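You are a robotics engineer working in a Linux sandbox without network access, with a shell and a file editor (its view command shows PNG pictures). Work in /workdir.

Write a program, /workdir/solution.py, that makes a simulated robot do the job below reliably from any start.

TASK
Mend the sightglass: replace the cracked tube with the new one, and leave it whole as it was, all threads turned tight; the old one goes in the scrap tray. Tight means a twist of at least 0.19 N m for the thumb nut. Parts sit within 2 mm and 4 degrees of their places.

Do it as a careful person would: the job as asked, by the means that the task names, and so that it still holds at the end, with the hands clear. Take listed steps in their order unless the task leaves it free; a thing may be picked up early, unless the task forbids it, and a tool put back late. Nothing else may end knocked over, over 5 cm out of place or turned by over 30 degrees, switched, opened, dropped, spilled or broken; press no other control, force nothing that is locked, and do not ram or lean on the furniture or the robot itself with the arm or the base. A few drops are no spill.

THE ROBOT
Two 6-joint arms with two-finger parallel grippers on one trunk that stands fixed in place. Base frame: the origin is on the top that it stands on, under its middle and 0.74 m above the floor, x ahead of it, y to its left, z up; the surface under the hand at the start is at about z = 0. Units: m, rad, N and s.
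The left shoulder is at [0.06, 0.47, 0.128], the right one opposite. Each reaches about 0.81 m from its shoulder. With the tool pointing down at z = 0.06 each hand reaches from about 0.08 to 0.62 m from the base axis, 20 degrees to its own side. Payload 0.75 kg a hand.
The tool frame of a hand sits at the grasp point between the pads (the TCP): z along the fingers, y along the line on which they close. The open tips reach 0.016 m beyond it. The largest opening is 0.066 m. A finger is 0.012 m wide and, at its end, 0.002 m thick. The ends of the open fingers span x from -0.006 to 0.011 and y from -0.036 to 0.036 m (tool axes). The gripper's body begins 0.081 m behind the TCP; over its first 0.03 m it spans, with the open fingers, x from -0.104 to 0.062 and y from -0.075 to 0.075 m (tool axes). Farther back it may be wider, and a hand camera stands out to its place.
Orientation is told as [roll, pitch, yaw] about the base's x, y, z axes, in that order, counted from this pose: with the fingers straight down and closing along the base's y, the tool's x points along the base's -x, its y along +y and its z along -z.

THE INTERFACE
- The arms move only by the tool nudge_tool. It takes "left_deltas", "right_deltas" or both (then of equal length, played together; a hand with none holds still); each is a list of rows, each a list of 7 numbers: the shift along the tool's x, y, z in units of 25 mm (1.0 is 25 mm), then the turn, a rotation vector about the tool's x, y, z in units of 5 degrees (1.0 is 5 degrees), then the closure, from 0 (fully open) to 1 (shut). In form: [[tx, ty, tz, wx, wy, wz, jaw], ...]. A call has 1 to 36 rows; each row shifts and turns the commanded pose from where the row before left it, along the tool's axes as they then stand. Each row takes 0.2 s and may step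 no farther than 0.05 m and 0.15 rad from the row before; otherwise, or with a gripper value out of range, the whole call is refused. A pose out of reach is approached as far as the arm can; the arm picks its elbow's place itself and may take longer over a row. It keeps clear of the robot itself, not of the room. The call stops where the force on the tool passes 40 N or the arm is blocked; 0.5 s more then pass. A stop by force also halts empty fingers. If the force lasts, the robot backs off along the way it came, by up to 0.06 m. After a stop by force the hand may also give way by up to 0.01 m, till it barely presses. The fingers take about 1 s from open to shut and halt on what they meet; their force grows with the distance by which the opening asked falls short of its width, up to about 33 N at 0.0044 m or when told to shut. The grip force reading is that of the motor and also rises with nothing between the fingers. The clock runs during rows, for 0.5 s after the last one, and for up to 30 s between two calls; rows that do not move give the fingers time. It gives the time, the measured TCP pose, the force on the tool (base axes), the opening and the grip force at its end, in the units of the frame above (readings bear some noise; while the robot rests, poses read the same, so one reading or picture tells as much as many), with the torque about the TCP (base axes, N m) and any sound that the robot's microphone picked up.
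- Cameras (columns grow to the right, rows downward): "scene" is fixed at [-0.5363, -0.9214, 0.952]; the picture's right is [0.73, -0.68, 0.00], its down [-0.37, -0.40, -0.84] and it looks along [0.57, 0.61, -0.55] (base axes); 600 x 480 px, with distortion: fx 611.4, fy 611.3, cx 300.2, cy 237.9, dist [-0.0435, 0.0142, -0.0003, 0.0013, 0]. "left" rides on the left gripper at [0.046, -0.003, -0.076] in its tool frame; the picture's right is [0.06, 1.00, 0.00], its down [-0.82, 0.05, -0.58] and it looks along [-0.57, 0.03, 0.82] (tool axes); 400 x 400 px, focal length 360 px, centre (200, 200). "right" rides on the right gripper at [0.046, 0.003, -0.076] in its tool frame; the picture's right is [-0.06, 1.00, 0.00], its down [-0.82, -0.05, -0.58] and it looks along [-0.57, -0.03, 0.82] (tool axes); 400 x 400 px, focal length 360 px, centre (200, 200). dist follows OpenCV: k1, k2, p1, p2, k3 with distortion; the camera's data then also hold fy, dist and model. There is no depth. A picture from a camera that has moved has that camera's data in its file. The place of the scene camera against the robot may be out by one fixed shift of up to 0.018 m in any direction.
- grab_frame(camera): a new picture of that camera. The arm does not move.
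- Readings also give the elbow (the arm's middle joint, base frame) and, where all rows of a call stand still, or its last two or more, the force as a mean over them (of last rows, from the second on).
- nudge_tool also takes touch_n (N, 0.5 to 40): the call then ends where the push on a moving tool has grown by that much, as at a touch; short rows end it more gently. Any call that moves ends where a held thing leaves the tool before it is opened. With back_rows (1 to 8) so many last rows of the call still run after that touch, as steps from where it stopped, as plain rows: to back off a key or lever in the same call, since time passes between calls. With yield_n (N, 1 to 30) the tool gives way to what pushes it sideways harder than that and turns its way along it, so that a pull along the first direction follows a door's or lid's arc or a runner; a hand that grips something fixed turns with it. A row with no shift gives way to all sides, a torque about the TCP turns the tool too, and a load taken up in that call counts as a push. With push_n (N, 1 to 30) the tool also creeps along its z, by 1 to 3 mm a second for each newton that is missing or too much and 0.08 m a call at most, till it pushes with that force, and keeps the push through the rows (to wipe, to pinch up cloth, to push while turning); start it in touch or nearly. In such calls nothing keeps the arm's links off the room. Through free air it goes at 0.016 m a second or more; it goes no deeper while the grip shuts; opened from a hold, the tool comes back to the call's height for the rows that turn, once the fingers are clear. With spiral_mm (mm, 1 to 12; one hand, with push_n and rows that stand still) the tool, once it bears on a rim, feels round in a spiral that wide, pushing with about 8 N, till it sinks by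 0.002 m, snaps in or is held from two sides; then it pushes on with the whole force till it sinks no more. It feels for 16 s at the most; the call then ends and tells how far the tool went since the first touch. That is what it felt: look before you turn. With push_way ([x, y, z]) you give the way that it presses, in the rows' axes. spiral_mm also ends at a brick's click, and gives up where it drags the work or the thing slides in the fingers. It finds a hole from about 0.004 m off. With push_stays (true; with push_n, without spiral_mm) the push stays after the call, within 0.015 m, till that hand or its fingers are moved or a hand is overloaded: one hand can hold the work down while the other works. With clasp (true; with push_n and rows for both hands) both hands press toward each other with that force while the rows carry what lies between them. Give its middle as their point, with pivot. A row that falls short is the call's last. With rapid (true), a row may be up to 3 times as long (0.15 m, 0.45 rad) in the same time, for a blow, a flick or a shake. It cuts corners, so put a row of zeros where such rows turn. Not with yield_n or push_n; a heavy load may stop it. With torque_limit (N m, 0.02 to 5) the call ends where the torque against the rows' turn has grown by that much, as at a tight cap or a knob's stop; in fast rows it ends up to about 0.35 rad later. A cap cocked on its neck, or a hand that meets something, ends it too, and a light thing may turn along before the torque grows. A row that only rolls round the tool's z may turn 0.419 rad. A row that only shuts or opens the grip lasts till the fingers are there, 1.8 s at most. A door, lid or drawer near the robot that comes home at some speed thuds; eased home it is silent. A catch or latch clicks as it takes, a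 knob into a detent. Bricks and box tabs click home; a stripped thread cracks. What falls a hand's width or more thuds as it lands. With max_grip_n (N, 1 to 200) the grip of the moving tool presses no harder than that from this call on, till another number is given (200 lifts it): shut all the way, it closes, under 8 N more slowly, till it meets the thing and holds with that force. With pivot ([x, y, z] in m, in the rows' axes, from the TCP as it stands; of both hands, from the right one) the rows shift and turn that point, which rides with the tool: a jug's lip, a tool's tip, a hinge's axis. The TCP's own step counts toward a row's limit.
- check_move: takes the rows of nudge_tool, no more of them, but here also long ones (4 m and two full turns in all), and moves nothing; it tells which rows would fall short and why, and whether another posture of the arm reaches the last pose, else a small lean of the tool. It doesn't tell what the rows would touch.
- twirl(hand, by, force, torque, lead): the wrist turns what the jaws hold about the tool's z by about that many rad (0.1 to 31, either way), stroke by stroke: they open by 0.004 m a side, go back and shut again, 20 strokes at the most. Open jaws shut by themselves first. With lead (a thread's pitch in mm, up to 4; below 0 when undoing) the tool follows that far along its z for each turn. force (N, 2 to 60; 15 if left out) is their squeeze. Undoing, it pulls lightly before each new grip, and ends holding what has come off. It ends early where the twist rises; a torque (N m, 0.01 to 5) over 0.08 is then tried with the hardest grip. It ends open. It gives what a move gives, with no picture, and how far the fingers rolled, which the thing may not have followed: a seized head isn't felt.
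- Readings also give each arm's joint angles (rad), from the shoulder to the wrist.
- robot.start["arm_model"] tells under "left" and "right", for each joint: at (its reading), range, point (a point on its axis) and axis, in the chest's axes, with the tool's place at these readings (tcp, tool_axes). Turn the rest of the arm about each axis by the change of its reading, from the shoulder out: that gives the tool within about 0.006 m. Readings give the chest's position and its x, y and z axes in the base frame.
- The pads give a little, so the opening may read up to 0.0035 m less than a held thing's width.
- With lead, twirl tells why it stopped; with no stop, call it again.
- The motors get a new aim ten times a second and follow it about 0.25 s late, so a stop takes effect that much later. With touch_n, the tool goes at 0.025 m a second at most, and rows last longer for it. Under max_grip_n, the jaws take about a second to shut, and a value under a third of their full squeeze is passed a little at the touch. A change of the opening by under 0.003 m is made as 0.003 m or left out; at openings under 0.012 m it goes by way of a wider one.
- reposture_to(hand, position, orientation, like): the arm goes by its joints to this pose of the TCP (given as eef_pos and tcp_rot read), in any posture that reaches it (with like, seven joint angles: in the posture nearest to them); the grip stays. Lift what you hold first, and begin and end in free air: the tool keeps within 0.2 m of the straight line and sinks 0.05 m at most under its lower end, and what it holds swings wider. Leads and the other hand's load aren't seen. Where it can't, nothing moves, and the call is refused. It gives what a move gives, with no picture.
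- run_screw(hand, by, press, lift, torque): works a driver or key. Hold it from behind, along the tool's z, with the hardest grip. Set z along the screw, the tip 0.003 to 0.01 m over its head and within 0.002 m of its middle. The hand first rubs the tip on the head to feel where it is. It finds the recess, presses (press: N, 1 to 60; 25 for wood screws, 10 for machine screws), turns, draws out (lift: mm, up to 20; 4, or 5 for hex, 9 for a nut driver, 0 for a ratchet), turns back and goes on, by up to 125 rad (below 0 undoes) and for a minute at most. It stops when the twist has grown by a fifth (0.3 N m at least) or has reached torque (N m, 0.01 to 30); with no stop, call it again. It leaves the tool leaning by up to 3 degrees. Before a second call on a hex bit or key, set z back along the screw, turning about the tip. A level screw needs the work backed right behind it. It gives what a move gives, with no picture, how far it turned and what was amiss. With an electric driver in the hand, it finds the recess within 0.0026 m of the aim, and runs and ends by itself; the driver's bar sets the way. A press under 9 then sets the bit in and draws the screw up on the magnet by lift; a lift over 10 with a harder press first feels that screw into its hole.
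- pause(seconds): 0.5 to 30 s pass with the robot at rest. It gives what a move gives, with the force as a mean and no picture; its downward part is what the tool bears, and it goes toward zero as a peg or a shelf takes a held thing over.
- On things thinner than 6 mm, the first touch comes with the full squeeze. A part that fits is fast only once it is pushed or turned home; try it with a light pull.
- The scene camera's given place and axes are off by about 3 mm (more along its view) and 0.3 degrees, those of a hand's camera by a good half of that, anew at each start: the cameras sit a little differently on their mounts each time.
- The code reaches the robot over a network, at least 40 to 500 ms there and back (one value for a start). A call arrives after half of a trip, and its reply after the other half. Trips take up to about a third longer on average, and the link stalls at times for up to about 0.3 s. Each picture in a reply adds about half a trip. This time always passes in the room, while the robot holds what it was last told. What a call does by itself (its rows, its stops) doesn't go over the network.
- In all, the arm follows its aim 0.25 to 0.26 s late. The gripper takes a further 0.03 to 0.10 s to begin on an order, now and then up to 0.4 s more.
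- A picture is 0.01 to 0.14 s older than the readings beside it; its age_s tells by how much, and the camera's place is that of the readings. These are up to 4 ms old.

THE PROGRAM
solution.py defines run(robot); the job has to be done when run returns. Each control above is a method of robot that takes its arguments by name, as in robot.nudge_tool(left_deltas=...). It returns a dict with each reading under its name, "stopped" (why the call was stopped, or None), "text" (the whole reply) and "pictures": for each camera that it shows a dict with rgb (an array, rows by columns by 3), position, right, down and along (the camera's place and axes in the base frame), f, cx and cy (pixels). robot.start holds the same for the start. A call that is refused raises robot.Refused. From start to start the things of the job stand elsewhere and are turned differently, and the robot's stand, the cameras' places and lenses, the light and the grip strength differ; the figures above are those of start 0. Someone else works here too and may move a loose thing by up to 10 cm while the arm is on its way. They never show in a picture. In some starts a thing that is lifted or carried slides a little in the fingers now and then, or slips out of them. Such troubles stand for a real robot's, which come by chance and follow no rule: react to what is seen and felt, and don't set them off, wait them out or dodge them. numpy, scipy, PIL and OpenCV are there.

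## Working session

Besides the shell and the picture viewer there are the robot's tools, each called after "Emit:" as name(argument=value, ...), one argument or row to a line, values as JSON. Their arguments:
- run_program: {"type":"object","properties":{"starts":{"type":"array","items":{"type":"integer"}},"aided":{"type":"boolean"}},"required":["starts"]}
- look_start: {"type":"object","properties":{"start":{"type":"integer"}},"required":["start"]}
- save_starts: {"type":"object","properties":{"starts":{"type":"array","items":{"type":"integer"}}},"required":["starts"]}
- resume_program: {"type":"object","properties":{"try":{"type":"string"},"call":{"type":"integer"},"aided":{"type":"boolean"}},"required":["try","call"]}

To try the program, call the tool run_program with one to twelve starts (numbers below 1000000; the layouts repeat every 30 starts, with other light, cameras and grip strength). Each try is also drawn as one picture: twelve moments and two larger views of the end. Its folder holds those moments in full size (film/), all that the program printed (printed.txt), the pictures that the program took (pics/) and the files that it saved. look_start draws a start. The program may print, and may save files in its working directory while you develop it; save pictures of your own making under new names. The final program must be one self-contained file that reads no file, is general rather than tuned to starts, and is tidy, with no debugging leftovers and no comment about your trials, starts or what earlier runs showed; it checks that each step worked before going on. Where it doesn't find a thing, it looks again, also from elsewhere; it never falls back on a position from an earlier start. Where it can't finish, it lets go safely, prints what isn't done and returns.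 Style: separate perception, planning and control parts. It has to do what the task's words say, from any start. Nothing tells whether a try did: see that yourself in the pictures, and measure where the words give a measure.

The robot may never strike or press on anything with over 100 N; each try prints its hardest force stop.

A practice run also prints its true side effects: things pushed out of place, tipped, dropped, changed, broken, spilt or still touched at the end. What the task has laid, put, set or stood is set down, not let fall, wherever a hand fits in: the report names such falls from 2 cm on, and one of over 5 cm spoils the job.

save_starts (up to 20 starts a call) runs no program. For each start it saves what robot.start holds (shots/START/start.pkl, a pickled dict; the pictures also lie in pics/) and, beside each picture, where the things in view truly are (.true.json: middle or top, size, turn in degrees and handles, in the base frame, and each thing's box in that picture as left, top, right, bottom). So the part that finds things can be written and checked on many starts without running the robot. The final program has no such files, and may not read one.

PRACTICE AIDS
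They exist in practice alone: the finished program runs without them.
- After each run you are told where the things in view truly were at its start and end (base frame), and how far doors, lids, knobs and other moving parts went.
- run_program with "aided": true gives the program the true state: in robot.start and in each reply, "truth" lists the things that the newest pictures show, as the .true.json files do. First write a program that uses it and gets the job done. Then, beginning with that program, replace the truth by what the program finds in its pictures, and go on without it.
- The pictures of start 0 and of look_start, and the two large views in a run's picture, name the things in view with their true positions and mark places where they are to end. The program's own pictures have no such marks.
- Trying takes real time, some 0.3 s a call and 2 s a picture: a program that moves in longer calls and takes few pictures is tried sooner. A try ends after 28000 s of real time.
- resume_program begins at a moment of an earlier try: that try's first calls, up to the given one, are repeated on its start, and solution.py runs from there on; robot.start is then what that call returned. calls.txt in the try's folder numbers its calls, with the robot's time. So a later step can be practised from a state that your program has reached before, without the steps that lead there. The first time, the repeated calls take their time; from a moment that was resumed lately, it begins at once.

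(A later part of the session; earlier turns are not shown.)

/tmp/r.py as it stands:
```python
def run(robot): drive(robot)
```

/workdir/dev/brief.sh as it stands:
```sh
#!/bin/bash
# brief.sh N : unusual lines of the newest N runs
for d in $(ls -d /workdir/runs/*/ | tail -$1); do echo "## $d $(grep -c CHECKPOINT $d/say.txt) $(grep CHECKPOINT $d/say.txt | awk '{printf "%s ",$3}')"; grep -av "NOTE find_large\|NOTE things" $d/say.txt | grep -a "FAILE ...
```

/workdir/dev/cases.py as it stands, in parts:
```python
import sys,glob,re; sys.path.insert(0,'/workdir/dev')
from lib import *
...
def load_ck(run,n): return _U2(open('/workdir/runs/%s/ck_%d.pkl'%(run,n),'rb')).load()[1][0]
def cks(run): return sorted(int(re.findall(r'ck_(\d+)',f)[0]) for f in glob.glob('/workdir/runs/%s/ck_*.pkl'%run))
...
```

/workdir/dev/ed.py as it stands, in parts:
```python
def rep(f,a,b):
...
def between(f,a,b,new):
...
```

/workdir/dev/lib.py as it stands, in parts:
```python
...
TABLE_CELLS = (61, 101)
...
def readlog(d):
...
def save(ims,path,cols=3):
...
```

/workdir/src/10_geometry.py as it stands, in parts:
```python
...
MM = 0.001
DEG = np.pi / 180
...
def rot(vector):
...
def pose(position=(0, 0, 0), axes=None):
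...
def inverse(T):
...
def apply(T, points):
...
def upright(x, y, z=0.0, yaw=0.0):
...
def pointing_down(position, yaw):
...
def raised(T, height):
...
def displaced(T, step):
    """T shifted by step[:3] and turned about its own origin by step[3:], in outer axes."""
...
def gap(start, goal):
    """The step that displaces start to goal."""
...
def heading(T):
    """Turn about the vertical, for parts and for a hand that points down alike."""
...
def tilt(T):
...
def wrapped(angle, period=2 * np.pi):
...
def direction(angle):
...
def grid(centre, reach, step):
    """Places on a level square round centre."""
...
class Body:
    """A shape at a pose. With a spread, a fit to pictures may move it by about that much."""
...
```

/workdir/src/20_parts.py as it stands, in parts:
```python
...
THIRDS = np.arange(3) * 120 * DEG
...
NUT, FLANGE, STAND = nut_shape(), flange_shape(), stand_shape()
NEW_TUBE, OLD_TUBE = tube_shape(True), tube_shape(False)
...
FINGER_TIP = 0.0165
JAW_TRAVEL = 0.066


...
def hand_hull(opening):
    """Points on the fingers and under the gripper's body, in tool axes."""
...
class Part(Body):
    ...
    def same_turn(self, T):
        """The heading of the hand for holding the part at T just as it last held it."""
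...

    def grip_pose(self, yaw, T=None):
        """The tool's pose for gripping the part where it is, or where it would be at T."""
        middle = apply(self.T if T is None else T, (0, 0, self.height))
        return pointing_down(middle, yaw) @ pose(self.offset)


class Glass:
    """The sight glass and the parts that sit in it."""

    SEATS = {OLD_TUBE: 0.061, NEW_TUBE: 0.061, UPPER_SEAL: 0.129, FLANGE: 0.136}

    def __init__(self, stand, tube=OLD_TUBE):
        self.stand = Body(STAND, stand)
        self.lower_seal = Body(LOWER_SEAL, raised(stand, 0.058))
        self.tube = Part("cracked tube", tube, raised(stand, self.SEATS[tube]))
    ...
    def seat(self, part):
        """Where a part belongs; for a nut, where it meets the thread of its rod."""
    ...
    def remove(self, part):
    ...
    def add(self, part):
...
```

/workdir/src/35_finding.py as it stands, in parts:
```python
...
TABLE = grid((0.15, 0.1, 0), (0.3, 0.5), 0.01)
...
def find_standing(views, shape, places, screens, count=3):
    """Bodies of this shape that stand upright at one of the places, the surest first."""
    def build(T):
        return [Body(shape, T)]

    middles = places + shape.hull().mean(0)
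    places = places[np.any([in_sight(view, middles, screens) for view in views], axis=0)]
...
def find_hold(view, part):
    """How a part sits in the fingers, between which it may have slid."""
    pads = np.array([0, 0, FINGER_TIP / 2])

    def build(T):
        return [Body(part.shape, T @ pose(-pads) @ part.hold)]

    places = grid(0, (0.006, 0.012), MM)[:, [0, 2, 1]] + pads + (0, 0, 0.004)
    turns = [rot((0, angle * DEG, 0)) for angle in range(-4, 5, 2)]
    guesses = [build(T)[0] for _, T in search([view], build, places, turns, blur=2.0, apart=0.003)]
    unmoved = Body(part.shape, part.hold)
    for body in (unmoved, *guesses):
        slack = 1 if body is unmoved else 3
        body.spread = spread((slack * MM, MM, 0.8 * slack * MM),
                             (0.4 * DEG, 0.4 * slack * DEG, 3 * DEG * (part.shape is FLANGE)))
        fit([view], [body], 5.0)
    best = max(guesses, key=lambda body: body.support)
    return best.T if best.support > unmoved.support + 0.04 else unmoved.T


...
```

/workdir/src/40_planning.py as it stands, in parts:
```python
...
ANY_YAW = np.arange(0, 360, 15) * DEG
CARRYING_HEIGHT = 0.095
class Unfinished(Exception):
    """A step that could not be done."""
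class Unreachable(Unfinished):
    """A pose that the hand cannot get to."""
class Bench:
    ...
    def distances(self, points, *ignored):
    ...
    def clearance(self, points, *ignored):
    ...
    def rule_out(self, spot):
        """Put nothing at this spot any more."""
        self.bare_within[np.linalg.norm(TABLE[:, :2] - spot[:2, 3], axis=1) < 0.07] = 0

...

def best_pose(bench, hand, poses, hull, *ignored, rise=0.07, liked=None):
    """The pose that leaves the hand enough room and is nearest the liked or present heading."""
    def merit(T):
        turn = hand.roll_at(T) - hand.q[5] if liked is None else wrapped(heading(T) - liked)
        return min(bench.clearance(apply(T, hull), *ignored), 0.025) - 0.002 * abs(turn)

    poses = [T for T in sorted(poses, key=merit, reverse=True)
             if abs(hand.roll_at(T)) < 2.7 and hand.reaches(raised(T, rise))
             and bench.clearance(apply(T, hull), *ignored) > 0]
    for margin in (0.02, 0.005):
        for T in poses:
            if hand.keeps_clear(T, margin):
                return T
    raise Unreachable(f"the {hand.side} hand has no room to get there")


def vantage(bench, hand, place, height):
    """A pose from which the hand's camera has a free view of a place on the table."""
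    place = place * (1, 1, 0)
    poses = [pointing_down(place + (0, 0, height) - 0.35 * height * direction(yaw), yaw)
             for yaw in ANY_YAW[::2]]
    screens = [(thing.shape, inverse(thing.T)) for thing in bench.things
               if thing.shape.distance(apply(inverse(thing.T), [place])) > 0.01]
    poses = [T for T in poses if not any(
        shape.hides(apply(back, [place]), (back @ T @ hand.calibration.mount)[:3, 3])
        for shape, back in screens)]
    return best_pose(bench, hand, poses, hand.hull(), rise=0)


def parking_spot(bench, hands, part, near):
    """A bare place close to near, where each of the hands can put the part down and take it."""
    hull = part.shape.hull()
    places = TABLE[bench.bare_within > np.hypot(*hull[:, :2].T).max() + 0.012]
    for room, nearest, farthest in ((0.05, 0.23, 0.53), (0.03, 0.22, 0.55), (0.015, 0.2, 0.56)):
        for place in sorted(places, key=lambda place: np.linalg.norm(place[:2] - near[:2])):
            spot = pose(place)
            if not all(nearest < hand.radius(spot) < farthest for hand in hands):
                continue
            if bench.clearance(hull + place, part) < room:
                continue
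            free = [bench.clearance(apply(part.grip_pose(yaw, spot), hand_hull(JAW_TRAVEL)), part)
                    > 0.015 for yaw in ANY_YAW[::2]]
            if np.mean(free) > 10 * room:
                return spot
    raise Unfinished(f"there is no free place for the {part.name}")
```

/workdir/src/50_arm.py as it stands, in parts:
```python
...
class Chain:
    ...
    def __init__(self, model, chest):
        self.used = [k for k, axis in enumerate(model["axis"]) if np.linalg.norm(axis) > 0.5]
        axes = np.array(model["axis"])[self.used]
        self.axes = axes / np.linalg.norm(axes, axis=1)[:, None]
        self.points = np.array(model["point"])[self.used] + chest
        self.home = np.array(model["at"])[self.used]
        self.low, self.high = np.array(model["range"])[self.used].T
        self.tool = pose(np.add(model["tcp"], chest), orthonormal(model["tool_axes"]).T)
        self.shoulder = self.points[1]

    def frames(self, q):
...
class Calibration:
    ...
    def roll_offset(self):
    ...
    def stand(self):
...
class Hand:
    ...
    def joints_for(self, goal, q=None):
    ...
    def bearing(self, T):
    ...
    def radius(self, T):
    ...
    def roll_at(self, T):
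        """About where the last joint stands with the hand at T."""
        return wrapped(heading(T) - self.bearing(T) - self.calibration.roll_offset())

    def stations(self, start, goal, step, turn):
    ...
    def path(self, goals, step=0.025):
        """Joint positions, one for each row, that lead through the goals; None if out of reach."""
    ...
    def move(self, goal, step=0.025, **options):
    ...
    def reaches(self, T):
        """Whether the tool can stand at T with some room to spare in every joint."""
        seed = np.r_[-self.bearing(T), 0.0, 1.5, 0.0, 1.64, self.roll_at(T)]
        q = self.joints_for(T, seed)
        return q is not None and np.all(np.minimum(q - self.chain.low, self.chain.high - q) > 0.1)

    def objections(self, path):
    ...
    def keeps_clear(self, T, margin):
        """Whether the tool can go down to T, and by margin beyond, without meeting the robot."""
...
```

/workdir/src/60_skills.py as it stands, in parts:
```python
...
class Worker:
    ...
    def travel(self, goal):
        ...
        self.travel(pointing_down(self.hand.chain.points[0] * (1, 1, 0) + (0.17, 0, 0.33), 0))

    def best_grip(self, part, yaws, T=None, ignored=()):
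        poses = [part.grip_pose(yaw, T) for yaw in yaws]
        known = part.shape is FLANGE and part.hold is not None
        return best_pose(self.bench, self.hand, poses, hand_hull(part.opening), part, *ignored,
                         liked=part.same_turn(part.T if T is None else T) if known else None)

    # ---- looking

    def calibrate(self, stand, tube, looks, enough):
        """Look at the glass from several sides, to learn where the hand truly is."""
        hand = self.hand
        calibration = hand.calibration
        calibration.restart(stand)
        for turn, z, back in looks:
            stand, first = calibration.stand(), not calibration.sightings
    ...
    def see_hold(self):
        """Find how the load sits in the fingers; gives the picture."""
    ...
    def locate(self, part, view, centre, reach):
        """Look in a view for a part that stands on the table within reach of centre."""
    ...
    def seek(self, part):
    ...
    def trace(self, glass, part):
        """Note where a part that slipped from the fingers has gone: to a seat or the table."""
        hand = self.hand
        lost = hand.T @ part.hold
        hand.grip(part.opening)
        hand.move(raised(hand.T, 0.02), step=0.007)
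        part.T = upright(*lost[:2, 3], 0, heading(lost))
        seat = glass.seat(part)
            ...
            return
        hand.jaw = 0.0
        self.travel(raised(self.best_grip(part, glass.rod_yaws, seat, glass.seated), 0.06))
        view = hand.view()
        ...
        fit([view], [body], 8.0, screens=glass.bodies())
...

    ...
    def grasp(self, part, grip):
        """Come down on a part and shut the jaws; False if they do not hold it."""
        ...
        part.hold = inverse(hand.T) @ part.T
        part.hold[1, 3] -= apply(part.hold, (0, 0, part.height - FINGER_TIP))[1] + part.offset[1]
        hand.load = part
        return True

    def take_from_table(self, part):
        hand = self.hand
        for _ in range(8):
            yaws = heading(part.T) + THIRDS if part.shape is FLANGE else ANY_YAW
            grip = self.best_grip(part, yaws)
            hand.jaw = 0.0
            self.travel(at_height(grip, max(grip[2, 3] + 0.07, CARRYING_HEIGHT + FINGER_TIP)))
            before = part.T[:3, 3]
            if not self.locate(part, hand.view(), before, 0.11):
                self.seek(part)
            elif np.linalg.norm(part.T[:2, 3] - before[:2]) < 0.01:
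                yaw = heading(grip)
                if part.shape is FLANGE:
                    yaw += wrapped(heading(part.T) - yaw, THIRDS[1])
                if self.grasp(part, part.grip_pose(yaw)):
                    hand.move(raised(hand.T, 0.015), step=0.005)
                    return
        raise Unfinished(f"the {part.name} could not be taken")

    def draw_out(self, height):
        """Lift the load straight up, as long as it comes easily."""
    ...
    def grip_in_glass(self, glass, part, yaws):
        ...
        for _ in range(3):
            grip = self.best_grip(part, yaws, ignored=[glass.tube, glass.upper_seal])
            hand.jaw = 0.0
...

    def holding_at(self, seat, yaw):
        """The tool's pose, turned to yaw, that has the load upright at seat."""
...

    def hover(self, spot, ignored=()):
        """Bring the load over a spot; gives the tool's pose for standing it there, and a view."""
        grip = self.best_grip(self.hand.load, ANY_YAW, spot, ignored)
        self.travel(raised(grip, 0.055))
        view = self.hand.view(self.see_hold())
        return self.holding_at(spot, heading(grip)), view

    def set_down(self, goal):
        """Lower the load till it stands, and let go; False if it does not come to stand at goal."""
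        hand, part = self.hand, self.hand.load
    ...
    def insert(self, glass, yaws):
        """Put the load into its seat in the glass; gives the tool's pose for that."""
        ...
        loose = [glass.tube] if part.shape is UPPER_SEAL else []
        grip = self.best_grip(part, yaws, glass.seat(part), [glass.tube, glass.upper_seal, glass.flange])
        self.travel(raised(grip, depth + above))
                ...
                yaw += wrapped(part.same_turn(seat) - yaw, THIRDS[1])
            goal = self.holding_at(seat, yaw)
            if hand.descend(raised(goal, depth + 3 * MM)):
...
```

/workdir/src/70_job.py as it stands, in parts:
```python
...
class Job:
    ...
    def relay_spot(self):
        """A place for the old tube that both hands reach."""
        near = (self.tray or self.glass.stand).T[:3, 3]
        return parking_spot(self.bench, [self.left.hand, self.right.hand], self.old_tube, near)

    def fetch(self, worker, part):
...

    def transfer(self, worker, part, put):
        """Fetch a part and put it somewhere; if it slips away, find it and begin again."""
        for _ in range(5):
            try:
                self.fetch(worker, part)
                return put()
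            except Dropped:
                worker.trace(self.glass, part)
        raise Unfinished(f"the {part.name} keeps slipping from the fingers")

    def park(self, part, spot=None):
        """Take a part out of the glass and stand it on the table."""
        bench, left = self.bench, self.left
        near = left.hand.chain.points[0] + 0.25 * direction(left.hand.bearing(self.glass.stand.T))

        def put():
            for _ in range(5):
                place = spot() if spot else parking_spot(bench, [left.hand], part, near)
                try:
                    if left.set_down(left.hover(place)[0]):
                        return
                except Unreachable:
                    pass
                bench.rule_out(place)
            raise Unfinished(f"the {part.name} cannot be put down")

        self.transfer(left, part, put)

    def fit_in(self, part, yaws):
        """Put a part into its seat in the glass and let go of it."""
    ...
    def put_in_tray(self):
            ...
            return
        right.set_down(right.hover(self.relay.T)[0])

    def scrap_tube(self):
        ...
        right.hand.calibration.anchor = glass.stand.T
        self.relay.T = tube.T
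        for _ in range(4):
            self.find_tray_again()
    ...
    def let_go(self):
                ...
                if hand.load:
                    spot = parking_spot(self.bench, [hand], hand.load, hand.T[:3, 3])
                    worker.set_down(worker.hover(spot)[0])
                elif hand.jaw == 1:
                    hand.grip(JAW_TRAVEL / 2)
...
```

```bash
cd /workdir; python3 - <<'E'
import sys,re; sys.path.insert(0,'dev')
from ed import *
f='src/50_arm.py'
rep(f,'''        self.shoulder = self.points[1]
''','''        self.swing_sense, self.roll_sense = np.sign(self.axes[[0, 5], 2])
''')
rep(f,'''        """About where the last joint stands with the hand at T."""
        return wrapped(heading(T) - self.bearing(T) - self.calibration.roll_offset())
''','''        """How far the last joint has turned the hand at T, about the vertical."""
        offset = self.chain.roll_sense * self.calibration.roll_offset()
        return wrapped(heading(T) - self.bearing(T) - offset)
''')
rep(f,'''        seed = np.r_[-self.bearing(T), 0.0, 1.5, 0.0, 1.64, self.roll_at(T)]
        q = self.joints_for(T, seed)
        return q is not None and np.all(np.minimum(q - self.chain.low, self.chain.high - q) > 0.1)
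''','''        chain = self.chain
        q = self.joints_for(T, np.r_[chain.swing_sense * self.bearing(T), 0.0, 1.5, 0.0, 1.64,
                                     chain.roll_sense * self.roll_at(T)])
        return q is not None and np.all(np.minimum(q - chain.low, chain.high - q) > 0.2)
''')
f='src/20_parts.py'
between(f,'    def grip_pose','class Glass','''    def grip_pose(self, yaw, T=None, lean=0.0):
        """The tool's pose for gripping the part where it is, or where it would be at T."""
        middle = apply(self.T if T is None else T, (0, 0, self.height))
        leaning = pose(PADS, rot((0, lean, 0))) @ pose(-PADS)
        return pointing_down(middle, yaw) @ leaning @ pose(self.offset)

    def held_pose(self, yaw, T):
        """The tool's pose, turned to yaw, that holds the part upright at T."""
        tool = inverse(self.hold)
        return upright(*T[:3, 3], yaw - heading(tool)) @ tool


''')
rep(f,'''JAW_TRAVEL = 0.066
''','''PADS = np.array([0, 0, FINGER_TIP / 2])
JAW_TRAVEL = 0.066
''')
f='src/35_finding.py'
rep(f,'''    pads = np.array([0, 0, FINGER_TIP / 2])

    def build(T):
        return [Body(part.shape, T @ pose(-pads) @ part.hold)]

    places = grid(0, (0.006, 0.012), MM)[:, [0, 2, 1]] + pads + (0, 0, 0.004)''','''    def build(T):
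        return [Body(part.shape, T @ pose(-PADS) @ part.hold)]

    places = grid(0, (0.006, 0.012), MM)[:, [0, 2, 1]] + PADS + (0, 0, 0.004)''')
f='src/40_planning.py'
between(f,'def best_pose','def vantage','''def possible(bench, hand, T, hull, ignored, rise, room=0.0):
    """Whether the hand has that much room at T, and can be lifted from there by rise."""
    return (abs(hand.roll_at(T)) < 2.7 and bench.clearance(apply(T, hull), *ignored) > room
            and hand.reaches(raised(T, rise)))


def best_pose(bench, hand, poses, hull, ignored=(), rise=0.0, liked=None):
    """The pose that leaves the hand enough room and is nearest the liked or present heading."""
    def merit(T):
        turn = hand.roll_at(T) - hand.roll_at(hand.T) if liked is None else wrapped(heading(T) - liked)
        return (min(bench.clearance(apply(T, hull), *ignored), 0.025)
                - 0.002 * abs(turn) - 0.06 * tilt(T))

    poses = sorted(poses, key=merit, reverse=True)
    for margin in (0.02, 0.005):
        for T in poses:
            if possible(bench, hand, T, hull, ignored, rise) and hand.keeps_clear(T, margin):
                return T
    raise Unreachable(f"the {hand.side} hand has no room to get there")


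def table_grips(part, T):
    """The ways of gripping a part that stands at T: straight down, or leaning for reach."""
    yaws = heading(T) + THIRDS if part.shape is FLANGE else ANY_YAW
    return [(yaw, lean * DEG) for lean in (0, -15, -30, 20) for yaw in yaws]


''')
rep(f,'hand.hull(), rise=0)','hand.hull())')
between(f,'def parking_spot',None,'''def parking_spot(bench, giver, taker, part, near):
    """A bare place close to near, where one hand can put the part down and one can take it."""
    hull, fingers = part.shape.hull(), hand_hull(JAW_TRAVEL)
    places = TABLE[bench.bare_within > np.hypot(*hull[:, :2].T).max() + 0.012]
    places = sorted(places, key=lambda place: np.linalg.norm(place[:2] - near[:2]))

    def has_room(hand, spot, leans, room):
        grips = (part.grip_pose(yaw, spot, lean) for lean in leans for yaw in ANY_YAW[::2])
        return sum(possible(bench, hand, T, fingers, [part], CARRYING_HEIGHT + 0.015, room / 2)
                   for T in grips) > 60 * room

    for room, farthest, leans in ((0.05, 0.52, [0]), (0.03, 0.53, [0]), (0.015, 0.54, [0]),
                                  (0.015, 0.6, [-15 * DEG, -30 * DEG])):
        for spot in map(pose, places):
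            if (0.22 < giver.radius(spot) < 0.54 and 0.22 < taker.radius(spot) < farthest
                    and bench.clearance(apply(spot, hull), part) > room
                    and has_room(giver, spot, [0], room) and has_room(taker, spot, leans, room)):
                return spot
    raise Unfinished(f"there is no free place for the {part.name}")
''')
f='src/60_skills.py'
between(f,'    def best_grip','    # ---- looking','''    def best_of(self, part, poses, ignored=(), rise=CARRYING_HEIGHT, T=None):
        """The best of these poses for a hand round a part; the flange keeps its heading."""
        known = part.shape is FLANGE and part.hold is not None
        return best_pose(self.bench, self.hand, poses, hand_hull(part.opening), [part, *ignored], rise,
                         part.same_turn(part.T if T is None else T) if known else None)

    def grip_at_seat(self, glass, part, yaws, seat):
        poses = [part.grip_pose(yaw, seat) for yaw in yaws]
        return self.best_of(part, poses, [glass.tube, glass.upper_seal, glass.flange], 0.06, seat)

''')
rep(f,'self.best_grip(part, glass.rod_yaws, seat, glass.seated)','self.grip_at_seat(glass, part, glass.rod_yaws, seat)')
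between(f,'    def take_from_table','    def draw_out','''    def take_from_table(self, part):
        hand = self.hand
        for _ in range(8):
            grip = self.best_of(part, table_grips(part))
            hand.jaw = 0.0
            self.travel(grip @ pose((0, 0, -max(0.07, CARRYING_HEIGHT + FINGER_TIP - grip[2, 3]))))
            before = part.T
            if not self.locate(part, hand.view(), before[:3, 3], 0.11):
                self.seek(part)
                continue
            step = gap(before, part.T) * (1, 1, 1, 0, 0, part.shape is FLANGE)
            grip = displaced(before, step) @ inverse(before) @ grip
            if np.linalg.norm(step[:3]) < 0.01 and self.grasp(part, grip):
                hand.move(raised(hand.T, 0.015), step=0.005)
                return
        raise Unfinished(f"the {part.name} could not be taken")

''')
rep(f,'''self.best_grip(part, yaws, ignored=[glass.tube, glass.upper_seal])''','''self.grip_at_seat(glass, part, yaws, part.T)''')
between(f,'    def holding_at','    def set_down','''    def hover(self, spot, ignored=()):
        """Bring the load over a spot; gives the tool's pose for standing it there, and a view."""
        part = self.hand.load
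        goal = self.best_of(part, [part.held_pose(yaw, spot) for yaw in ANY_YAW], ignored, T=spot)
        self.travel(raised(goal, 0.055))
        view = self.hand.view(self.see_hold())
        return part.held_pose(heading(goal), spot), view

''')
rep(f,'''self.best_grip(part, yaws, glass.seat(part), [glass.tube, glass.upper_seal, glass.flange])''','''self.grip_at_seat(glass, part, yaws, glass.seat(part))''')
rep(f,'self.holding_at(seat, yaw)','part.held_pose(yaw, seat)')
rep(f,'''        part.hold[1, 3] -= apply(part.hold, (0, 0, part.height - FINGER_TIP))[1] + part.offset[1]
''','''        part.hold[1, 3] -= apply(part.hold, (0, 0, part.height - FINGER_TIP))[1] + part.offset[1]
''')
f='src/40_planning.py'
between(f,'def table_grips','def vantage','''def table_grips(part):
    """The poses for gripping a part on the table: straight down, or leaning for more reach."""
    yaws = heading(part.T) + THIRDS if part.shape is FLANGE else ANY_YAW
    return [part.grip_pose(yaw, lean=lean * DEG) for lean in (0, -15, -30, 20) for yaw in yaws]


''')
f='src/70_job.py'
rep(f,'[self.left.hand, self.right.hand], self.old_tube, near)','self.left.hand, self.right.hand, self.old_tube, near)')
between(f,'    def transfer','    def fit_in','''    def transfer(self, worker, part, put):
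        """Fetch a part and put it somewhere; begin again if it slips away or is held aslant."""
        for _ in range(6):
            try:
                self.fetch(worker, part)
                if part.shape is OLD_TUBE or tilt(part.hold) < 10 * DEG:
                    return put()
                self.put_on_table(worker)
            except Dropped:
                worker.trace(self.glass, part)
        raise Unfinished(f"the {part.name} keeps slipping from the fingers")

    def put_on_table(self, worker, choose_spot=None):
        """Stand what a hand holds on a free place."""
        hand, part = worker.hand, worker.hand.load
        near = hand.chain.points[0] + 0.25 * direction(hand.bearing(self.glass.stand.T))
        for _ in range(5):
            spot = choose_spot() if choose_spot else parking_spot(self.bench, hand, hand, part, near)
            with suppress(Unreachable):
                if worker.set_down(worker.hover(spot)[0]):
                    return
            self.bench.rule_out(spot)
        raise Unfinished(f"the {part.name} cannot be put down")

    def park(self, part, choose_spot=None):
        """Take a part out of the glass and stand it on the table."""
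        self.transfer(self.left, part, lambda: self.put_on_table(self.left, choose_spot))

''')
rep(f,'''                    spot = parking_spot(self.bench, [hand], hand.load, hand.T[:3, 3])
                    worker.set_down(worker.hover(spot)[0])
''','''                    self.put_on_table(worker)
''')
rep(f,'''        right.set_down(right.hover(self.relay.T)[0])
''','''        self.put_on_table(right)
''')
rep(f,'''        self.relay.T = tube.T
''','')
rep('src/40_planning.py','axis=1) < 0.07] = 0','axis=1) < 0.035] = 0')
E
grep -n "best_grip\|holding_at\|\.shoulder" src/*.py dev/trace.py; ./build.sh dev/trace.py /tmp/r.py; cat > dev/relay.py <<'E'
import sys; sys.path.insert(0,'/workdir/dev')
from cases import *
seen=set()
for d in sorted(glob.glob('runs/04[0-9]*'))[::-1]:
    run=d[5:]; c=cks(run); lay=int(run.split('start')[1])%30
    if len(c)<5 or lay in seen: continue
    try: job=load_ck(run,c[4])
    except Exception as e: continue
    if getattr(job,'relay',None) is None: continue
    seen.add(lay)
    for h in (job.left.hand,job.right.hand): h.chain.swing_sense,h.chain.roll_sense=np.sign(h.chain.axes[[0,5],2])
    job.bench.things.remove(job.relay); t=time.time()
    try: s=job.relay_spot(); print(lay,job.glass.stand.T[:2,3],job.tray.T[:2,3],s[:2,3],'%.2f %.2f'%(job.left.hand.radius(s),job.right.hand.radius(s)),'clear %.3f'%job.bench.clearance(apply(s,OLD_TUBE.hull()),job.old_tube),'%.1fs'%(time.time()-t))
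    except Exception as e: print(lay,repr(e))
E
python3 dev/relay.py
```

```text
10 [0.17 0.06] [ 0.08 -0.24] [ 0.08 -0.06] 0.53 0.41 clear 0.029 0.2s
9 [0.17 0.11] [ 0.29 -0.1 ] [ 0.17 -0.04] 0.52 0.44 clear 0.054 0.1s
8 [0.16 0.11] [ 0.26 -0.11] [ 0.14 -0.05] 0.53 0.43 clear 0.051 0.1s
7 [0.17 0.11] [ 0.29 -0.22] [ 0.23 -0.04] 0.54 0.46 clear 0.062 0.1s
6 [0.13 0.11] [ 0.02 -0.22] [ 0.12 -0.06] 0.53 0.41 clear 0.065 0.1s
5 [0.17 0.11] [ 0.2  -0.23] [ 0.16 -0.06] 0.54 0.42 clear 0.075 0.1s
4 [0.17 0.11] [ 0.26 -0.14] [ 0.13 -0.06] 0.53 0.42 clear 0.040 0.2s
3 [0.18 0.11] [ 0.35 -0.1 ] [ 0.22 -0.04] 0.53 0.46 clear 0.057 0.1s
1 [0.23 0.11] [ 0.29 -0.08] [ 0.14 -0.06] 0.54 0.42 clear 0.056 0.1s
0 [0.22 0.11] [ 0.14 -0.19] [ 0.13 -0.06] 0.53 0.42 clear 0.031 0.2s
18 [0.12 0.11] [ 0.26 -0.08] [ 0.16 -0.03] 0.51 0.45 clear 0.032 0.3s
17 [0.17 0.11] [ 0.32 -0.09] [ 0.17 -0.05] 0.53 0.43 clear 0.056 0.1s
16 [0.17 0.01] [ 0.13 -0.2 ] [ 0.3  -0.01] 0.54 0.52 clear 0.051 0.1s
15 [0.17 0.11] [ 0.09 -0.2 ] [ 0.09 -0.05] 0.52 0.42 clear 0.034 0.1s
```

Emit:
run_program(
  starts=[124,126,130,105,106,144,145,146,147,148,149],
  aided=true,
)

```text
start 124: the program ran to its end; ended at 1337 s after 834 calls; force stops 0; side effects: none; picture: runs/047_start124/film.png
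truly, at the start (base frame, m): rubber seal middle [0.17, 0.11, 0.063], turned -90.0 degrees; new tube middle [0.033, 0.313, 0.038], turned 145.0 degrees; top flange middle [0.17, 0.11, 0.152], turned -90.0 degrees; thumb nut middle [0.214, 0.11, 0.164], turned -90.0 degrees; thumb nut middle [0.148, 0.148, 0.164], turned -90.0 degrees; thumb nut middle [0.148, 0.072, 0.164], turned -90.0 degrees; cracked tube middle [0.17, 0.11, 0.099], turned -90.0 degrees; scrap tray top [0.26, -0.135, 0.004], turned -85.0 degrees; leaflet middle [0.424, 0.314, 0.133], turned -77.0 degrees
truly, at the end (base frame, m): rubber seal middle [0.17, 0.11, 0.063], turned -90.0 degrees; new tube middle [0.17, 0.11, 0.099], turned 130.0 degrees; rubber seal middle [0.17, 0.111, 0.134], turned -89.0 degrees; top flange middle [0.17, 0.11, 0.152], turned -90.0 degrees; thumb nut middle [0.214, 0.11, 0.164], turned -58.0 degrees; thumb nut middle [0.148, 0.148, 0.164], turned -13.0 degrees; thumb nut middle [0.148, 0.072, 0.164], turned -39.0 degrees; cracked tube middle [0.262, -0.138, 0.042], turned -126.0 degrees; leaflet middle [0.424, 0.314, 0.133], turned -77.0 degrees

start 126: the program ran to its end; ended at 1459 s after 831 calls; force stops 0; side effects: none; picture: runs/047_start126/film.png
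truly, at the start (base frame, m): new tube middle [0.13, 0.277, 0.038], turned -169.0 degrees; top flange middle [0.12, 0.11, 0.152], turned -90.0 degrees; thumb nut middle [0.164, 0.11, 0.164], turned -90.0 degrees; thumb nut middle [0.098, 0.148, 0.164], turned -90.0 degrees; thumb nut middle [0.098, 0.072, 0.164], turned -90.0 degrees; cracked tube middle [0.12, 0.11, 0.099], turned -90.0 degrees; scrap tray top [0.013, -0.22, 0.004], turned -106.0 degrees; leaflet middle [0.433, 0.25, 0.133], turned -88.0 degrees
truly, at the end (base frame, m): rubber seal middle [0.12, 0.109, 0.063], turned -92.0 degrees; new tube middle [0.119, 0.109, 0.099], turned 172.0 degrees; rubber seal middle [0.119, 0.109, 0.134], turned 119.0 degrees; top flange middle [0.119, 0.11, 0.152], turned -90.0 degrees; thumb nut middle [0.164, 0.11, 0.164], turned -60.0 degrees; thumb nut middle [0.098, 0.148, 0.164], turned -81.0 degrees; thumb nut middle [0.098, 0.072, 0.164], turned -19.0 degrees; cracked tube middle [0.011, -0.217, 0.042], turned -76.0 degrees; leaflet middle [0.433, 0.25, 0.133], turned -88.0 degrees

start 130: the program ran to its end; ended at 1514 s after 847 calls; force stops 0; side effects: none; picture: runs/047_start130/film.png
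truly, at the start (base frame, m): new tube middle [0.166, 0.23, 0.038], turned 153.0 degrees; top flange middle [0.17, 0.06, 0.152], turned -90.0 degrees; thumb nut middle [0.214, 0.06, 0.164], turned -90.0 degrees; thumb nut middle [0.148, 0.098, 0.164], turned -90.0 degrees; thumb nut middle [0.148, 0.022, 0.164], turned -90.0 degrees; cracked tube middle [0.17, 0.06, 0.099], turned -90.0 degrees; scrap tray top [0.083, -0.248, 0.004], turned -77.0 degrees; leaflet middle [0.398, 0.253, 0.133], turned -95.0 degrees; scrap tray middle [0.083, -0.248, 0.02], turned -77.0 degrees
truly, at the end (base frame, m): new tube middle [0.171, 0.059, 0.099], turned 166.0 degrees; rubber seal middle [0.172, 0.06, 0.134], turned -105.0 degrees; top flange middle [0.171, 0.06, 0.152], turned -90.0 degrees; thumb nut middle [0.214, 0.06, 0.164], turned -74.0 degrees; thumb nut middle [0.148, 0.098, 0.164], turned -61.0 degrees; thumb nut middle [0.148, 0.022, 0.164], turned -21.0 degrees; cracked tube middle [0.083, -0.251, 0.042], turned -119.0 degrees; leaflet middle [0.398, 0.253, 0.133], turned -95.0 degrees; scrap tray middle [0.083, -0.248, 0.02], turned -77.0 degrees

start 105: the program ran to its end; ended at 821 s after 453 calls; force stops 0; side effects: none; picture: runs/047_start105/film.png
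truly, at the start (base frame, m): rubber seal middle [0.17, 0.11, 0.063], turned -90.0 degrees; new tube middle [0.248, 0.438, 0.038], turned 176.0 degrees; top flange middle [0.17, 0.11, 0.152], turned -90.0 degrees; thumb nut middle [0.214, 0.11, 0.164], turned -90.0 degrees; thumb nut middle [0.148, 0.148, 0.164], turned -90.0 degrees; thumb nut middle [0.148, 0.072, 0.164], turned -90.0 degrees; cracked tube middle [0.17, 0.11, 0.099], turned -90.0 degrees; scrap tray top [0.086, -0.194, 0.004], turned -64.0 degrees; leaflet middle [0.437, 0.276, 0.133], turned -108.0 degrees
truly, at the end (base frame, m): rubber seal middle [0.17, 0.11, 0.064], turned -92.0 degrees; rubber seal middle [-0.183, 0.183, 0.006], turned 165.0 degrees; top flange middle [-0.086, 0.286, 0.017], turned -91.0 degrees; thumb nut middle [0.184, 0.291, 0.018], turned -6.0 degrees; thumb nut middle [0.046, 0.238, 0.018], turned -24.0 degrees; thumb nut middle [-0.025, 0.207, 0.018], turned -19.0 degrees; cracked tube middle [0.089, -0.061, 0.038], turned -106.0 degrees; scrap tray top [0.086, -0.194, 0.004], turned -64.0 degrees; can bell middle [-0.098, 0.094, 0.015], turned -77.0 degrees; scrap tray middle [0.086, -0.194, 0.02], turned -64.0 degrees

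start 106: the program ran to its end; ended at 1690 s after 957 calls; force stops 0; side effects: none; picture: runs/047_start106/film.png
truly, at the start (base frame, m): rubber seal middle [0.17, 0.01, 0.063], turned -90.0 degrees; new tube middle [0.324, 0.223, 0.038], turned -162.0 degrees; top flange middle [0.17, 0.01, 0.152], turned -90.0 degrees; thumb nut middle [0.214, 0.01, 0.164], turned -90.0 degrees; thumb nut middle [0.148, 0.048, 0.164], turned -90.0 degrees; thumb nut middle [0.148, -0.028, 0.164], turned -90.0 degrees; cracked tube middle [0.17, 0.01, 0.099], turned -90.0 degrees; scrap tray top [0.135, -0.196, 0.004], turned -61.0 degrees; leaflet middle [0.478, 0.268, 0.133], turned -88.0 degrees; scrap tray middle [0.135, -0.196, 0.02], turned -61.0 degrees
truly, at the end (base frame, m): rubber seal middle [0.17, 0.01, 0.063], turned -89.0 degrees; new tube middle [0.171, 0.01, 0.099], turned -165.0 degrees; rubber seal middle [0.171, 0.01, 0.134], turned -117.0 degrees; top flange middle [0.17, 0.011, 0.152], turned -90.0 degrees; thumb nut middle [0.214, 0.01, 0.163], turned 169.0 degrees; thumb nut middle [0.148, 0.048, 0.163], turned 146.0 degrees; thumb nut middle [0.148, -0.028, 0.164], turned -126.0 degrees; cracked tube middle [0.136, -0.195, 0.042], turned -73.0 degrees; leaflet middle [0.478, 0.268, 0.133], turned -88.0 degrees; scrap tray middle [0.135, -0.196, 0.02], turned -61.0 degrees

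start 144: the program ran to its end; ended at 1297 s after 823 calls; force stops 0; side effects: none; picture: runs/047_start144/film.png
truly, at the start (base frame, m): rubber seal middle [0.17, 0.06, 0.063], turned -90.0 degrees; new tube middle [0.327, 0.037, 0.038], turned -118.0 degrees; top flange middle [0.17, 0.06, 0.152], turned -90.0 degrees; thumb nut middle [0.214, 0.06, 0.164], turned -90.0 degrees; thumb nut middle [0.148, 0.098, 0.164], turned -90.0 degrees; thumb nut middle [0.148, 0.022, 0.164], turned -90.0 degrees; cracked tube middle [0.17, 0.06, 0.099], turned -90.0 degrees; scrap tray top [0.326, -0.267, 0.004], turned -113.0 degrees; scrap tray middle [0.326, -0.267, 0.02], turned -113.0 degrees; leaflet middle [0.471, 0.311, 0.133], turned -86.0 degrees
truly, at the end (base frame, m): rubber seal middle [0.169, 0.059, 0.063], turned -90.0 degrees; new tube middle [0.17, 0.059, 0.099], turned 166.0 degrees; rubber seal middle [0.17, 0.059, 0.134], turned -122.0 degrees; top flange middle [0.17, 0.06, 0.152], turned -91.0 degrees; thumb nut middle [0.214, 0.06, 0.164], turned -73.0 degrees; thumb nut middle [0.148, 0.098, 0.164], turned -12.0 degrees; thumb nut middle [0.148, 0.022, 0.164], turned -13.0 degrees; cracked tube middle [0.329, -0.263, 0.042], turned 179.0 degrees; scrap tray top [0.326, -0.267, 0.004], turned -113.0 degrees; leaflet middle [0.471, 0.311, 0.133], turned -86.0 degrees; scrap tray middle [0.326, -0.267, 0.02], turned -113.0 degrees

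start 145: the program ran to its end; ended at 1372 s after 828 calls; force stops 0; side effects: none; picture: runs/047_start145/film.png
truly, at the start (base frame, m): rubber seal middle [0.22, 0.11, 0.063], turned -90.0 degrees; new tube middle [0.292, 0.306, 0.038], turned 10.0 degrees; top flange middle [0.22, 0.11, 0.152], turned -90.0 degrees; thumb nut middle [0.264, 0.11, 0.164], turned -90.0 degrees; thumb nut middle [0.198, 0.148, 0.164], turned -90.0 degrees; thumb nut middle [0.198, 0.072, 0.164], turned -90.0 degrees; cracked tube middle [0.22, 0.11, 0.099], turned -90.0 degrees; scrap tray top [0.213, -0.079, 0.004], turned -85.0 degrees; leaflet middle [0.503, 0.311, 0.133], turned -85.0 degrees
truly, at the end (base frame, m): rubber seal middle [0.22, 0.11, 0.063], turned -91.0 degrees; new tube middle [0.22, 0.109, 0.099], turned -19.0 degrees; rubber seal middle [0.221, 0.109, 0.134], turned -109.0 degrees; top flange middle [0.22, 0.11, 0.152], turned -90.0 degrees; thumb nut middle [0.264, 0.11, 0.164], turned -106.0 degrees; thumb nut middle [0.198, 0.148, 0.164], turned -42.0 degrees; thumb nut middle [0.198, 0.072, 0.164], turned -27.0 degrees; cracked tube middle [0.213, -0.076, 0.042], turned -122.0 degrees; scrap tray top [0.213, -0.079, 0.004], turned -85.0 degrees; leaflet middle [0.503, 0.311, 0.133], turned -85.0 degrees

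start 146: the program ran to its end; ended at 409 s after 220 calls; force stops 0; side effects: sg flange is still touched; picture: runs/047_start146/film.png
truly, at the start (base frame, m): new tube middle [0.128, 0.221, 0.038], turned -178.0 degrees; top flange middle [0.12, 0.06, 0.152], turned -90.0 degrees; thumb nut middle [0.164, 0.06, 0.164], turned -90.0 degrees; thumb nut middle [0.098, 0.098, 0.164], turned -90.0 degrees; thumb nut middle [0.098, 0.022, 0.164], turned -90.0 degrees; scrap tray top [0.197, -0.144, 0.004], turned -94.0 degrees; leaflet middle [0.346, 0.306, 0.133], turned -76.0 degrees
truly, at the end (base frame, m): rubber seal middle [0.12, 0.06, 0.063], turned -90.0 degrees; new tube middle [0.128, 0.221, 0.038], turned -178.0 degrees; rubber seal middle [0.12, 0.06, 0.134], turned -90.0 degrees; top flange middle [0.12, 0.061, 0.173], turned -90.0 degrees; thumb nut middle [0.041, 0.218, 0.018], turned -37.0 degrees; thumb nut middle [-0.03, 0.247, 0.018], turned -31.0 degrees; thumb nut middle [-0.03, 0.157, 0.018], turned -16.0 degrees; cracked tube middle [0.12, 0.06, 0.099], turned -90.0 degrees; scrap tray top [0.197, -0.144, 0.004], turned -94.0 degrees; scrap tray middle [0.197, -0.144, 0.02], turned -94.0 degrees; can bell middle [-0.15, 0.04, 0.015], turned -77.0 degrees; leaflet middle [0.346, 0.306, 0.133], turned -76.0 degrees

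start 147: the program ran to its end; ended at 1437 s after 937 calls; force stops 0; side effects: none; picture: runs/047_start147/film.png
truly, at the start (base frame, m): new tube middle [0.288, 0.275, 0.038], turned 146.0 degrees; top flange middle [0.22, 0.11, 0.152], turned -90.0 degrees; thumb nut middle [0.264, 0.11, 0.164], turned -90.0 degrees; thumb nut middle [0.198, 0.148, 0.164], turned -90.0 degrees; thumb nut middle [0.198, 0.072, 0.164], turned -90.0 degrees; cracked tube middle [0.22, 0.11, 0.099], turned -90.0 degrees; scrap tray top [0.246, -0.216, 0.004], turned -123.0 degrees; leaflet middle [0.506, 0.252, 0.133], turned -81.0 degrees; scrap tray middle [0.246, -0.216, 0.02], turned -123.0 degrees
truly, at the end (base frame, m): new tube middle [0.22, 0.111, 0.099], turned 132.0 degrees; top flange middle [0.22, 0.11, 0.152], turned -89.0 degrees; thumb nut middle [0.264, 0.11, 0.164], turned 178.0 degrees; thumb nut middle [0.198, 0.148, 0.164], turned 149.0 degrees; thumb nut middle [0.198, 0.072, 0.163], turned 72.0 degrees; cracked tube middle [0.244, -0.223, 0.042], turned -120.0 degrees; scrap tray middle [0.246, -0.216, 0.02], turned -123.0 degrees; leaflet middle [0.506, 0.252, 0.133], turned -81.0 degrees

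start 148: the program ran to its end; ended at 1474 s after 863 calls; force stops 0; side effects: none; picture: runs/047_start148/film.png
truly, at the start (base frame, m): rubber seal middle [0.17, 0.11, 0.063], turned -90.0 degrees; new tube middle [0.183, 0.305, 0.038], turned -12.0 degrees; top flange middle [0.17, 0.11, 0.152], turned -90.0 degrees; thumb nut middle [0.214, 0.11, 0.164], turned -90.0 degrees; thumb nut middle [0.148, 0.148, 0.164], turned -90.0 degrees; thumb nut middle [0.148, 0.072, 0.164], turned -90.0 degrees; cracked tube middle [0.17, 0.11, 0.099], turned -90.0 degrees; scrap tray top [0.252, -0.155, 0.004], turned -124.0 degrees; leaflet middle [0.463, 0.228, 0.133], turned -92.0 degrees; scrap tray middle [0.252, -0.155, 0.02], turned -124.0 degrees
truly, at the end (base frame, m): rubber seal middle [0.17, 0.109, 0.063], turned -90.0 degrees; new tube middle [0.17, 0.109, 0.099], turned -43.0 degrees; rubber seal middle [0.17, 0.108, 0.134], turned -122.0 degrees; top flange middle [0.17, 0.109, 0.152], turned -90.0 degrees; thumb nut middle [0.214, 0.11, 0.164], turned -78.0 degrees; thumb nut middle [0.148, 0.148, 0.164], turned -135.0 degrees; thumb nut middle [0.148, 0.072, 0.164], turned -14.0 degrees; cracked tube middle [0.256, -0.152, 0.042], turned -105.0 degrees; scrap tray top [0.252, -0.155, 0.004], turned -124.0 degrees; leaflet middle [0.463, 0.228, 0.133], turned -92.0 degrees

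start 149: the program ran to its end; ended at 1607 s after 832 calls; force stops 0; side effects: none; picture: runs/047_start149/film.png
truly, at the start (base frame, m): new tube middle [0.21, 0.479, 0.038], turned -43.0 degrees; top flange middle [0.17, 0.11, 0.152], turned -90.0 degrees; thumb nut middle [0.214, 0.11, 0.164], turned -90.0 degrees; thumb nut middle [0.148, 0.148, 0.164], turned -90.0 degrees; thumb nut middle [0.148, 0.072, 0.164], turned -90.0 degrees; cracked tube middle [0.17, 0.11, 0.099], turned -90.0 degrees; scrap tray top [0.158, -0.096, 0.004], turned -116.0 degrees; leaflet middle [0.445, 0.289, 0.133], turned -74.0 degrees
truly, at the end (base frame, m): new tube middle [0.17, 0.109, 0.099], turned -60.0 degrees; rubber seal middle [0.17, 0.11, 0.134], turned -90.0 degrees; top flange middle [0.17, 0.11, 0.152], turned -91.0 degrees; thumb nut middle [0.214, 0.11, 0.164], turned -65.0 degrees; thumb nut middle [0.148, 0.148, 0.164], turned -27.0 degrees; thumb nut middle [0.148, 0.072, 0.164], turned -19.0 degrees; cracked tube middle [0.159, -0.092, 0.042], turned -88.0 degrees; scrap tray top [0.158, -0.096, 0.004], turned -116.0 degrees; leaflet middle [0.445, 0.289, 0.133], turned -74.0 degrees
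```

```bash
cd /workdir; dev/brief.sh 11 200 8
```

```text
## /workdir/runs/047_start105/ 7 19 34 192 235 276 328 365 
[377] grasp ['upper seal'] False t710 p [-88.3  171.97  69.  ] yaw-0  w22.1 Fz-6 Tz0.02 TRUE [-0.183, 0.183] foot 0.0 tilt 180
[393] grasp ['upper seal'] False t731 p [-100.8   115.76   65.  ] yaw30  w22.4 Fz-6 Tz-0.02 TRUE [-0.183, 0.183] foot 0.0 tilt 180
[406] grasp ['upper seal'] False t750 p [-99.37 117.13  65.72] yaw30  w22.1 Fz-6 Tz0.02 TRUE [-0.183, 0.183] foot 0.0 tilt 180
[419] grasp ['upper seal'] False t770 p [-99.78 117.94  65.  ] yaw30  w22.4 Fz-6 Tz-0.01 TRUE [-0.183, 0.183] foot 0.0 tilt 180
[430] grasp ['upper seal'] False t786 p [-99.65 118.49  69.65] yaw30  w22.1 Fz-6 Tz-0.01 TRUE [-0.183, 0.183] foot 0.0 tilt 180
[442] grasp ['upper seal'] False t804 p [-99.57 117.55  66.59] yaw29  w22.4 Fz-8 Tz0.01 TRUE [-0.183, 0.183] foot 0.0 tilt 180
[453] grasp ['upper seal'] False t821 p [-99.04 118.57  69.26] yaw30  w22.4 Fz-5 Tz0.02 TRUE [-0.183, 0.183] foot 0.0 tilt 180
[453] FAILED Unfinished('the upper seal could not be taken') take_from_table:1477 < fetch:1777 < transfer:1791 < fit_in:1817 < put_seal_on:1842 < drive:2053
## /workdir/runs/047_start106/ 12 22 53 217 257 295 349 401 435 489 668 905 957 
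[33]   large True (np.float64(0.48), array([ 0.13, -0.2 ]), 117) NOTE weak
[37] locate ['new tube'] False t77 p [112.84 319.44 217.81] yaw-60  w65.9 Fz-2 Tz0.05 TRUE [0.324, 0.223] foot 0.0 tilt 0
[41] locate ['new tube'] False t82 p [108.82 198.08 221.16] yaw-61  w65.9 Fz-3 Tz-0.02 TRUE [0.324, 0.223] foot 0.0 tilt 0
[45] locate ['new tube'] False t86 p [ 30.88 325.92 220.69] yaw-90  w65.9 Fz1 Tz0.05 TRUE [0.324, 0.223] foot 0.0 tilt 0
[49] locate ['new tube'] False t91 p [ 81.78 407.99 220.04] yaw-30  w65.9 Fz1 Tz-0.06 TRUE [0.324, 0.223] foot 0.0 tilt 0
[53] NOTE seek new tube [150. 250.   0.] [324.4  221.19   0.08]
[379]   hold new tube [ 3.93  0.21  3.25 -0.19  3.33 -0.01] NOTE slid
## /workdir/runs/047_start124/ 12 19 34 187 226 260 323 355 390 435 598 776 834 
[30]   large True (np.float64(0.55), array([ 0.26, -0.13]), 96) NOTE weak
## /workdir/runs/047_start126/ 12 19 34 188 224 264 316 350 397 440 610 771 831 
[364] grasp ['upper seal'] False t673 p [-110.38  179.42   68.45] yaw-15  w22.1 Fz-7 Tz0.03 TRUE [-0.08, 0.153] foot 0.0 tilt 180
## /workdir/runs/047_start130/ 12 21 36 191 230 264 330 396 430 468 626 791 847 
## /workdir/runs/047_start144/ 12 21 36 190 227 262 310 347 397 435 593 766 823 
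## /workdir/runs/047_start145/ 12 19 34 194 228 267 319 355 389 433 601 770 828 
## /workdir/runs/047_start146/ 3 25 40 203 
[220] FAILED Unfinished('there is no free place for the top flange') parking_spot:924 < put_on_table:1804 < <lambda>:1813 < transfer:1793 < park:1813 < take_flange_off:1828 < drive:2053
## /workdir/runs/047_start147/ 12 19 46 199 234 269 320 354 383 437 602 879 937 
[34] locate ['new tube'] False t60 p [112.24 318.78 220.37] yaw-60  w66.0 Fz0 Tz-0.01 TRUE [0.288, 0.275] foot 0.0 tilt 0
[38] locate ['new tube'] False t63 p [110.33 200.37 218.51] yaw-60  w66.0 Fz-5 Tz-0.01 TRUE [0.288, 0.275] foot 0.0 tilt 0
[42] locate ['new tube'] False t66 p [ 29.51 325.52 222.95] yaw-90  w66.0 Fz2 Tz0.00 TRUE [0.288, 0.275] foot 0.0 tilt 0
[46] NOTE seek new tube [150. 250.   0.] [286.01 270.1    0.01]
## /workdir/runs/047_start148/ 12 19 34 201 240 276 332 369 406 447 623 802 863 
## /workdir/runs/047_start149/ 12 19 34 203 238 275 329 367 407 447 610 774 832 
```

```bash
cd /workdir; cat > dev/baremap.py <<'E'
import sys; sys.path.insert(0,'/workdir/dev')
from cases import *
ims=[]
for run in sys.argv[1:]:
    job=load_ck(run,cks(run)[min(4,len(cks(run))-1)]); b=job.bench
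    m=b.bare_within.reshape(TABLE_CELLS[::-1]); im=np.zeros(m.shape+(3,),np.uint8); im[...,1]=np.clip(m*3000,0,255); im[m>0,2]=90
    im[(b.distances(TABLE+(0,0,.002))<0).reshape(m.shape),0]=255
    r=np.linalg.norm(TABLE[:,:2]-(0.06,0.47),axis=1).reshape(m.shape); im[abs(r-.22)<.005]=200
    ims.append(cv2.resize(im.transpose(1,0,2)[::-1,::-1],None,fx=5,fy=5,interpolation=0))
    L=readlog('runs/'+run)
    if len(ims)==1: ims+= [L[0][2]['pictures']['scene']['rgb']]
save(ims,'/tmp/m.png',3)
E
python3 dev/baremap.py 047_start146 047_start105 047_start106 047_start130 047_start149; awk -F'[][]' '$2>=365 && $2<=393' runs/047_start105/say.txt | cut -c1-200; ls runs/047_start105/fits | awk -F_ '$1>=365 && $1<=393' | tr '\n' ' '
```

```text
[365] release   t688 p [168.69 109.27 171.77] yaw0  w57.6 Fz-5 Tz0.01 
[365] CHECKPOINT 365 put_tube_in
[365] ===== put_seal_on
[369]   fit find_standing b:0.73/132 body[-0.06  0.05 -1.47 -0.    0.   -0.  ]
[369]   fit find_standing b:0.52/89 body[-1.67  0.69  0.31 -0.01 -0.02  0.  ]
[369]   fit find_standing b:0.26/61 body[-0.76 -0.02 -0.13 -0.    0.    0.  ]
[369] locate ['upper seal'] True t694 p [-86.64 167.24 109.99] yaw0  w65.6 Fz1 Tz0.00 
[374] descend  True t705 p [-87.93 170.49  20.95] yaw0 miss [-0.21  0.31 -0.08  0.26 -0.08  0.06] w22.1 Fz3 Tz-0.03 
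[377] grasp ['upper seal'] False t710 p [-88.3  171.97  69.  ] yaw-0  w22.1 Fz-6 Tz0.02 TRUE [-0.183, 0.183] foot 0.0 tilt 180
[381]   fit find_standing b:0.56/83 body[-0.83 -0.    0.01 -0.01 -0.01  0.  ]
[381]   fit find_standing b:0.23/75 body[-1.52 -0.06 -0.22 -0.    0.    0.  ]
[381]   fit find_standing b:0.34/127 body[ 1.43 -1.27  0.34  0.    0.01 -0.  ]
[381] locate ['upper seal'] True t712 p [-88.82 170.73 108.79] yaw0  w65.6 Fz-2 Tz0.01 TRUE [0.17, 0.11] foot 0.058 tilt 0
[385]   fit find_standing b:0.59/135 body[ 0.76  0.3  -0.82  0.   -0.01 -0.  ]
[385]   fit find_standing b:0.28/136 body[-0.16 -0.26 -0.39  0.01  0.01 -0.  ]
[385]   fit find_standing b:0.19/99 body[ 1.37 -0.71  0.14  0.01 -0.    0.  ]
[385] locate ['upper seal'] True t716 p [-95.43 107.35 113.86] yaw30  w65.6 Fz-1 Tz-0.04 TRUE [-0.183, 0.183] foot 0.0 tilt 180
[391] descend  False t728 p [-100.91  114.31   24.24] yaw30 miss [ 0.07 -0.95  2.56 -0.32  0.11  0.18] w22.1 Fz19 Tz0.03 
[393] grasp ['upper seal'] False t731 p [-100.8   115.76   65.  ] yaw30  w22.4 Fz-6 Tz-0.02 TRUE [-0.183, 0.183] foot 0.0 tilt 180
0369_069.jpg 0369_070.jpg 0369_071.jpg 0381_072.jpg 0381_073.jpg 0381_074.jpg 0385_075.jpg 0385_076.jpg 0385_077.jpg 
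```

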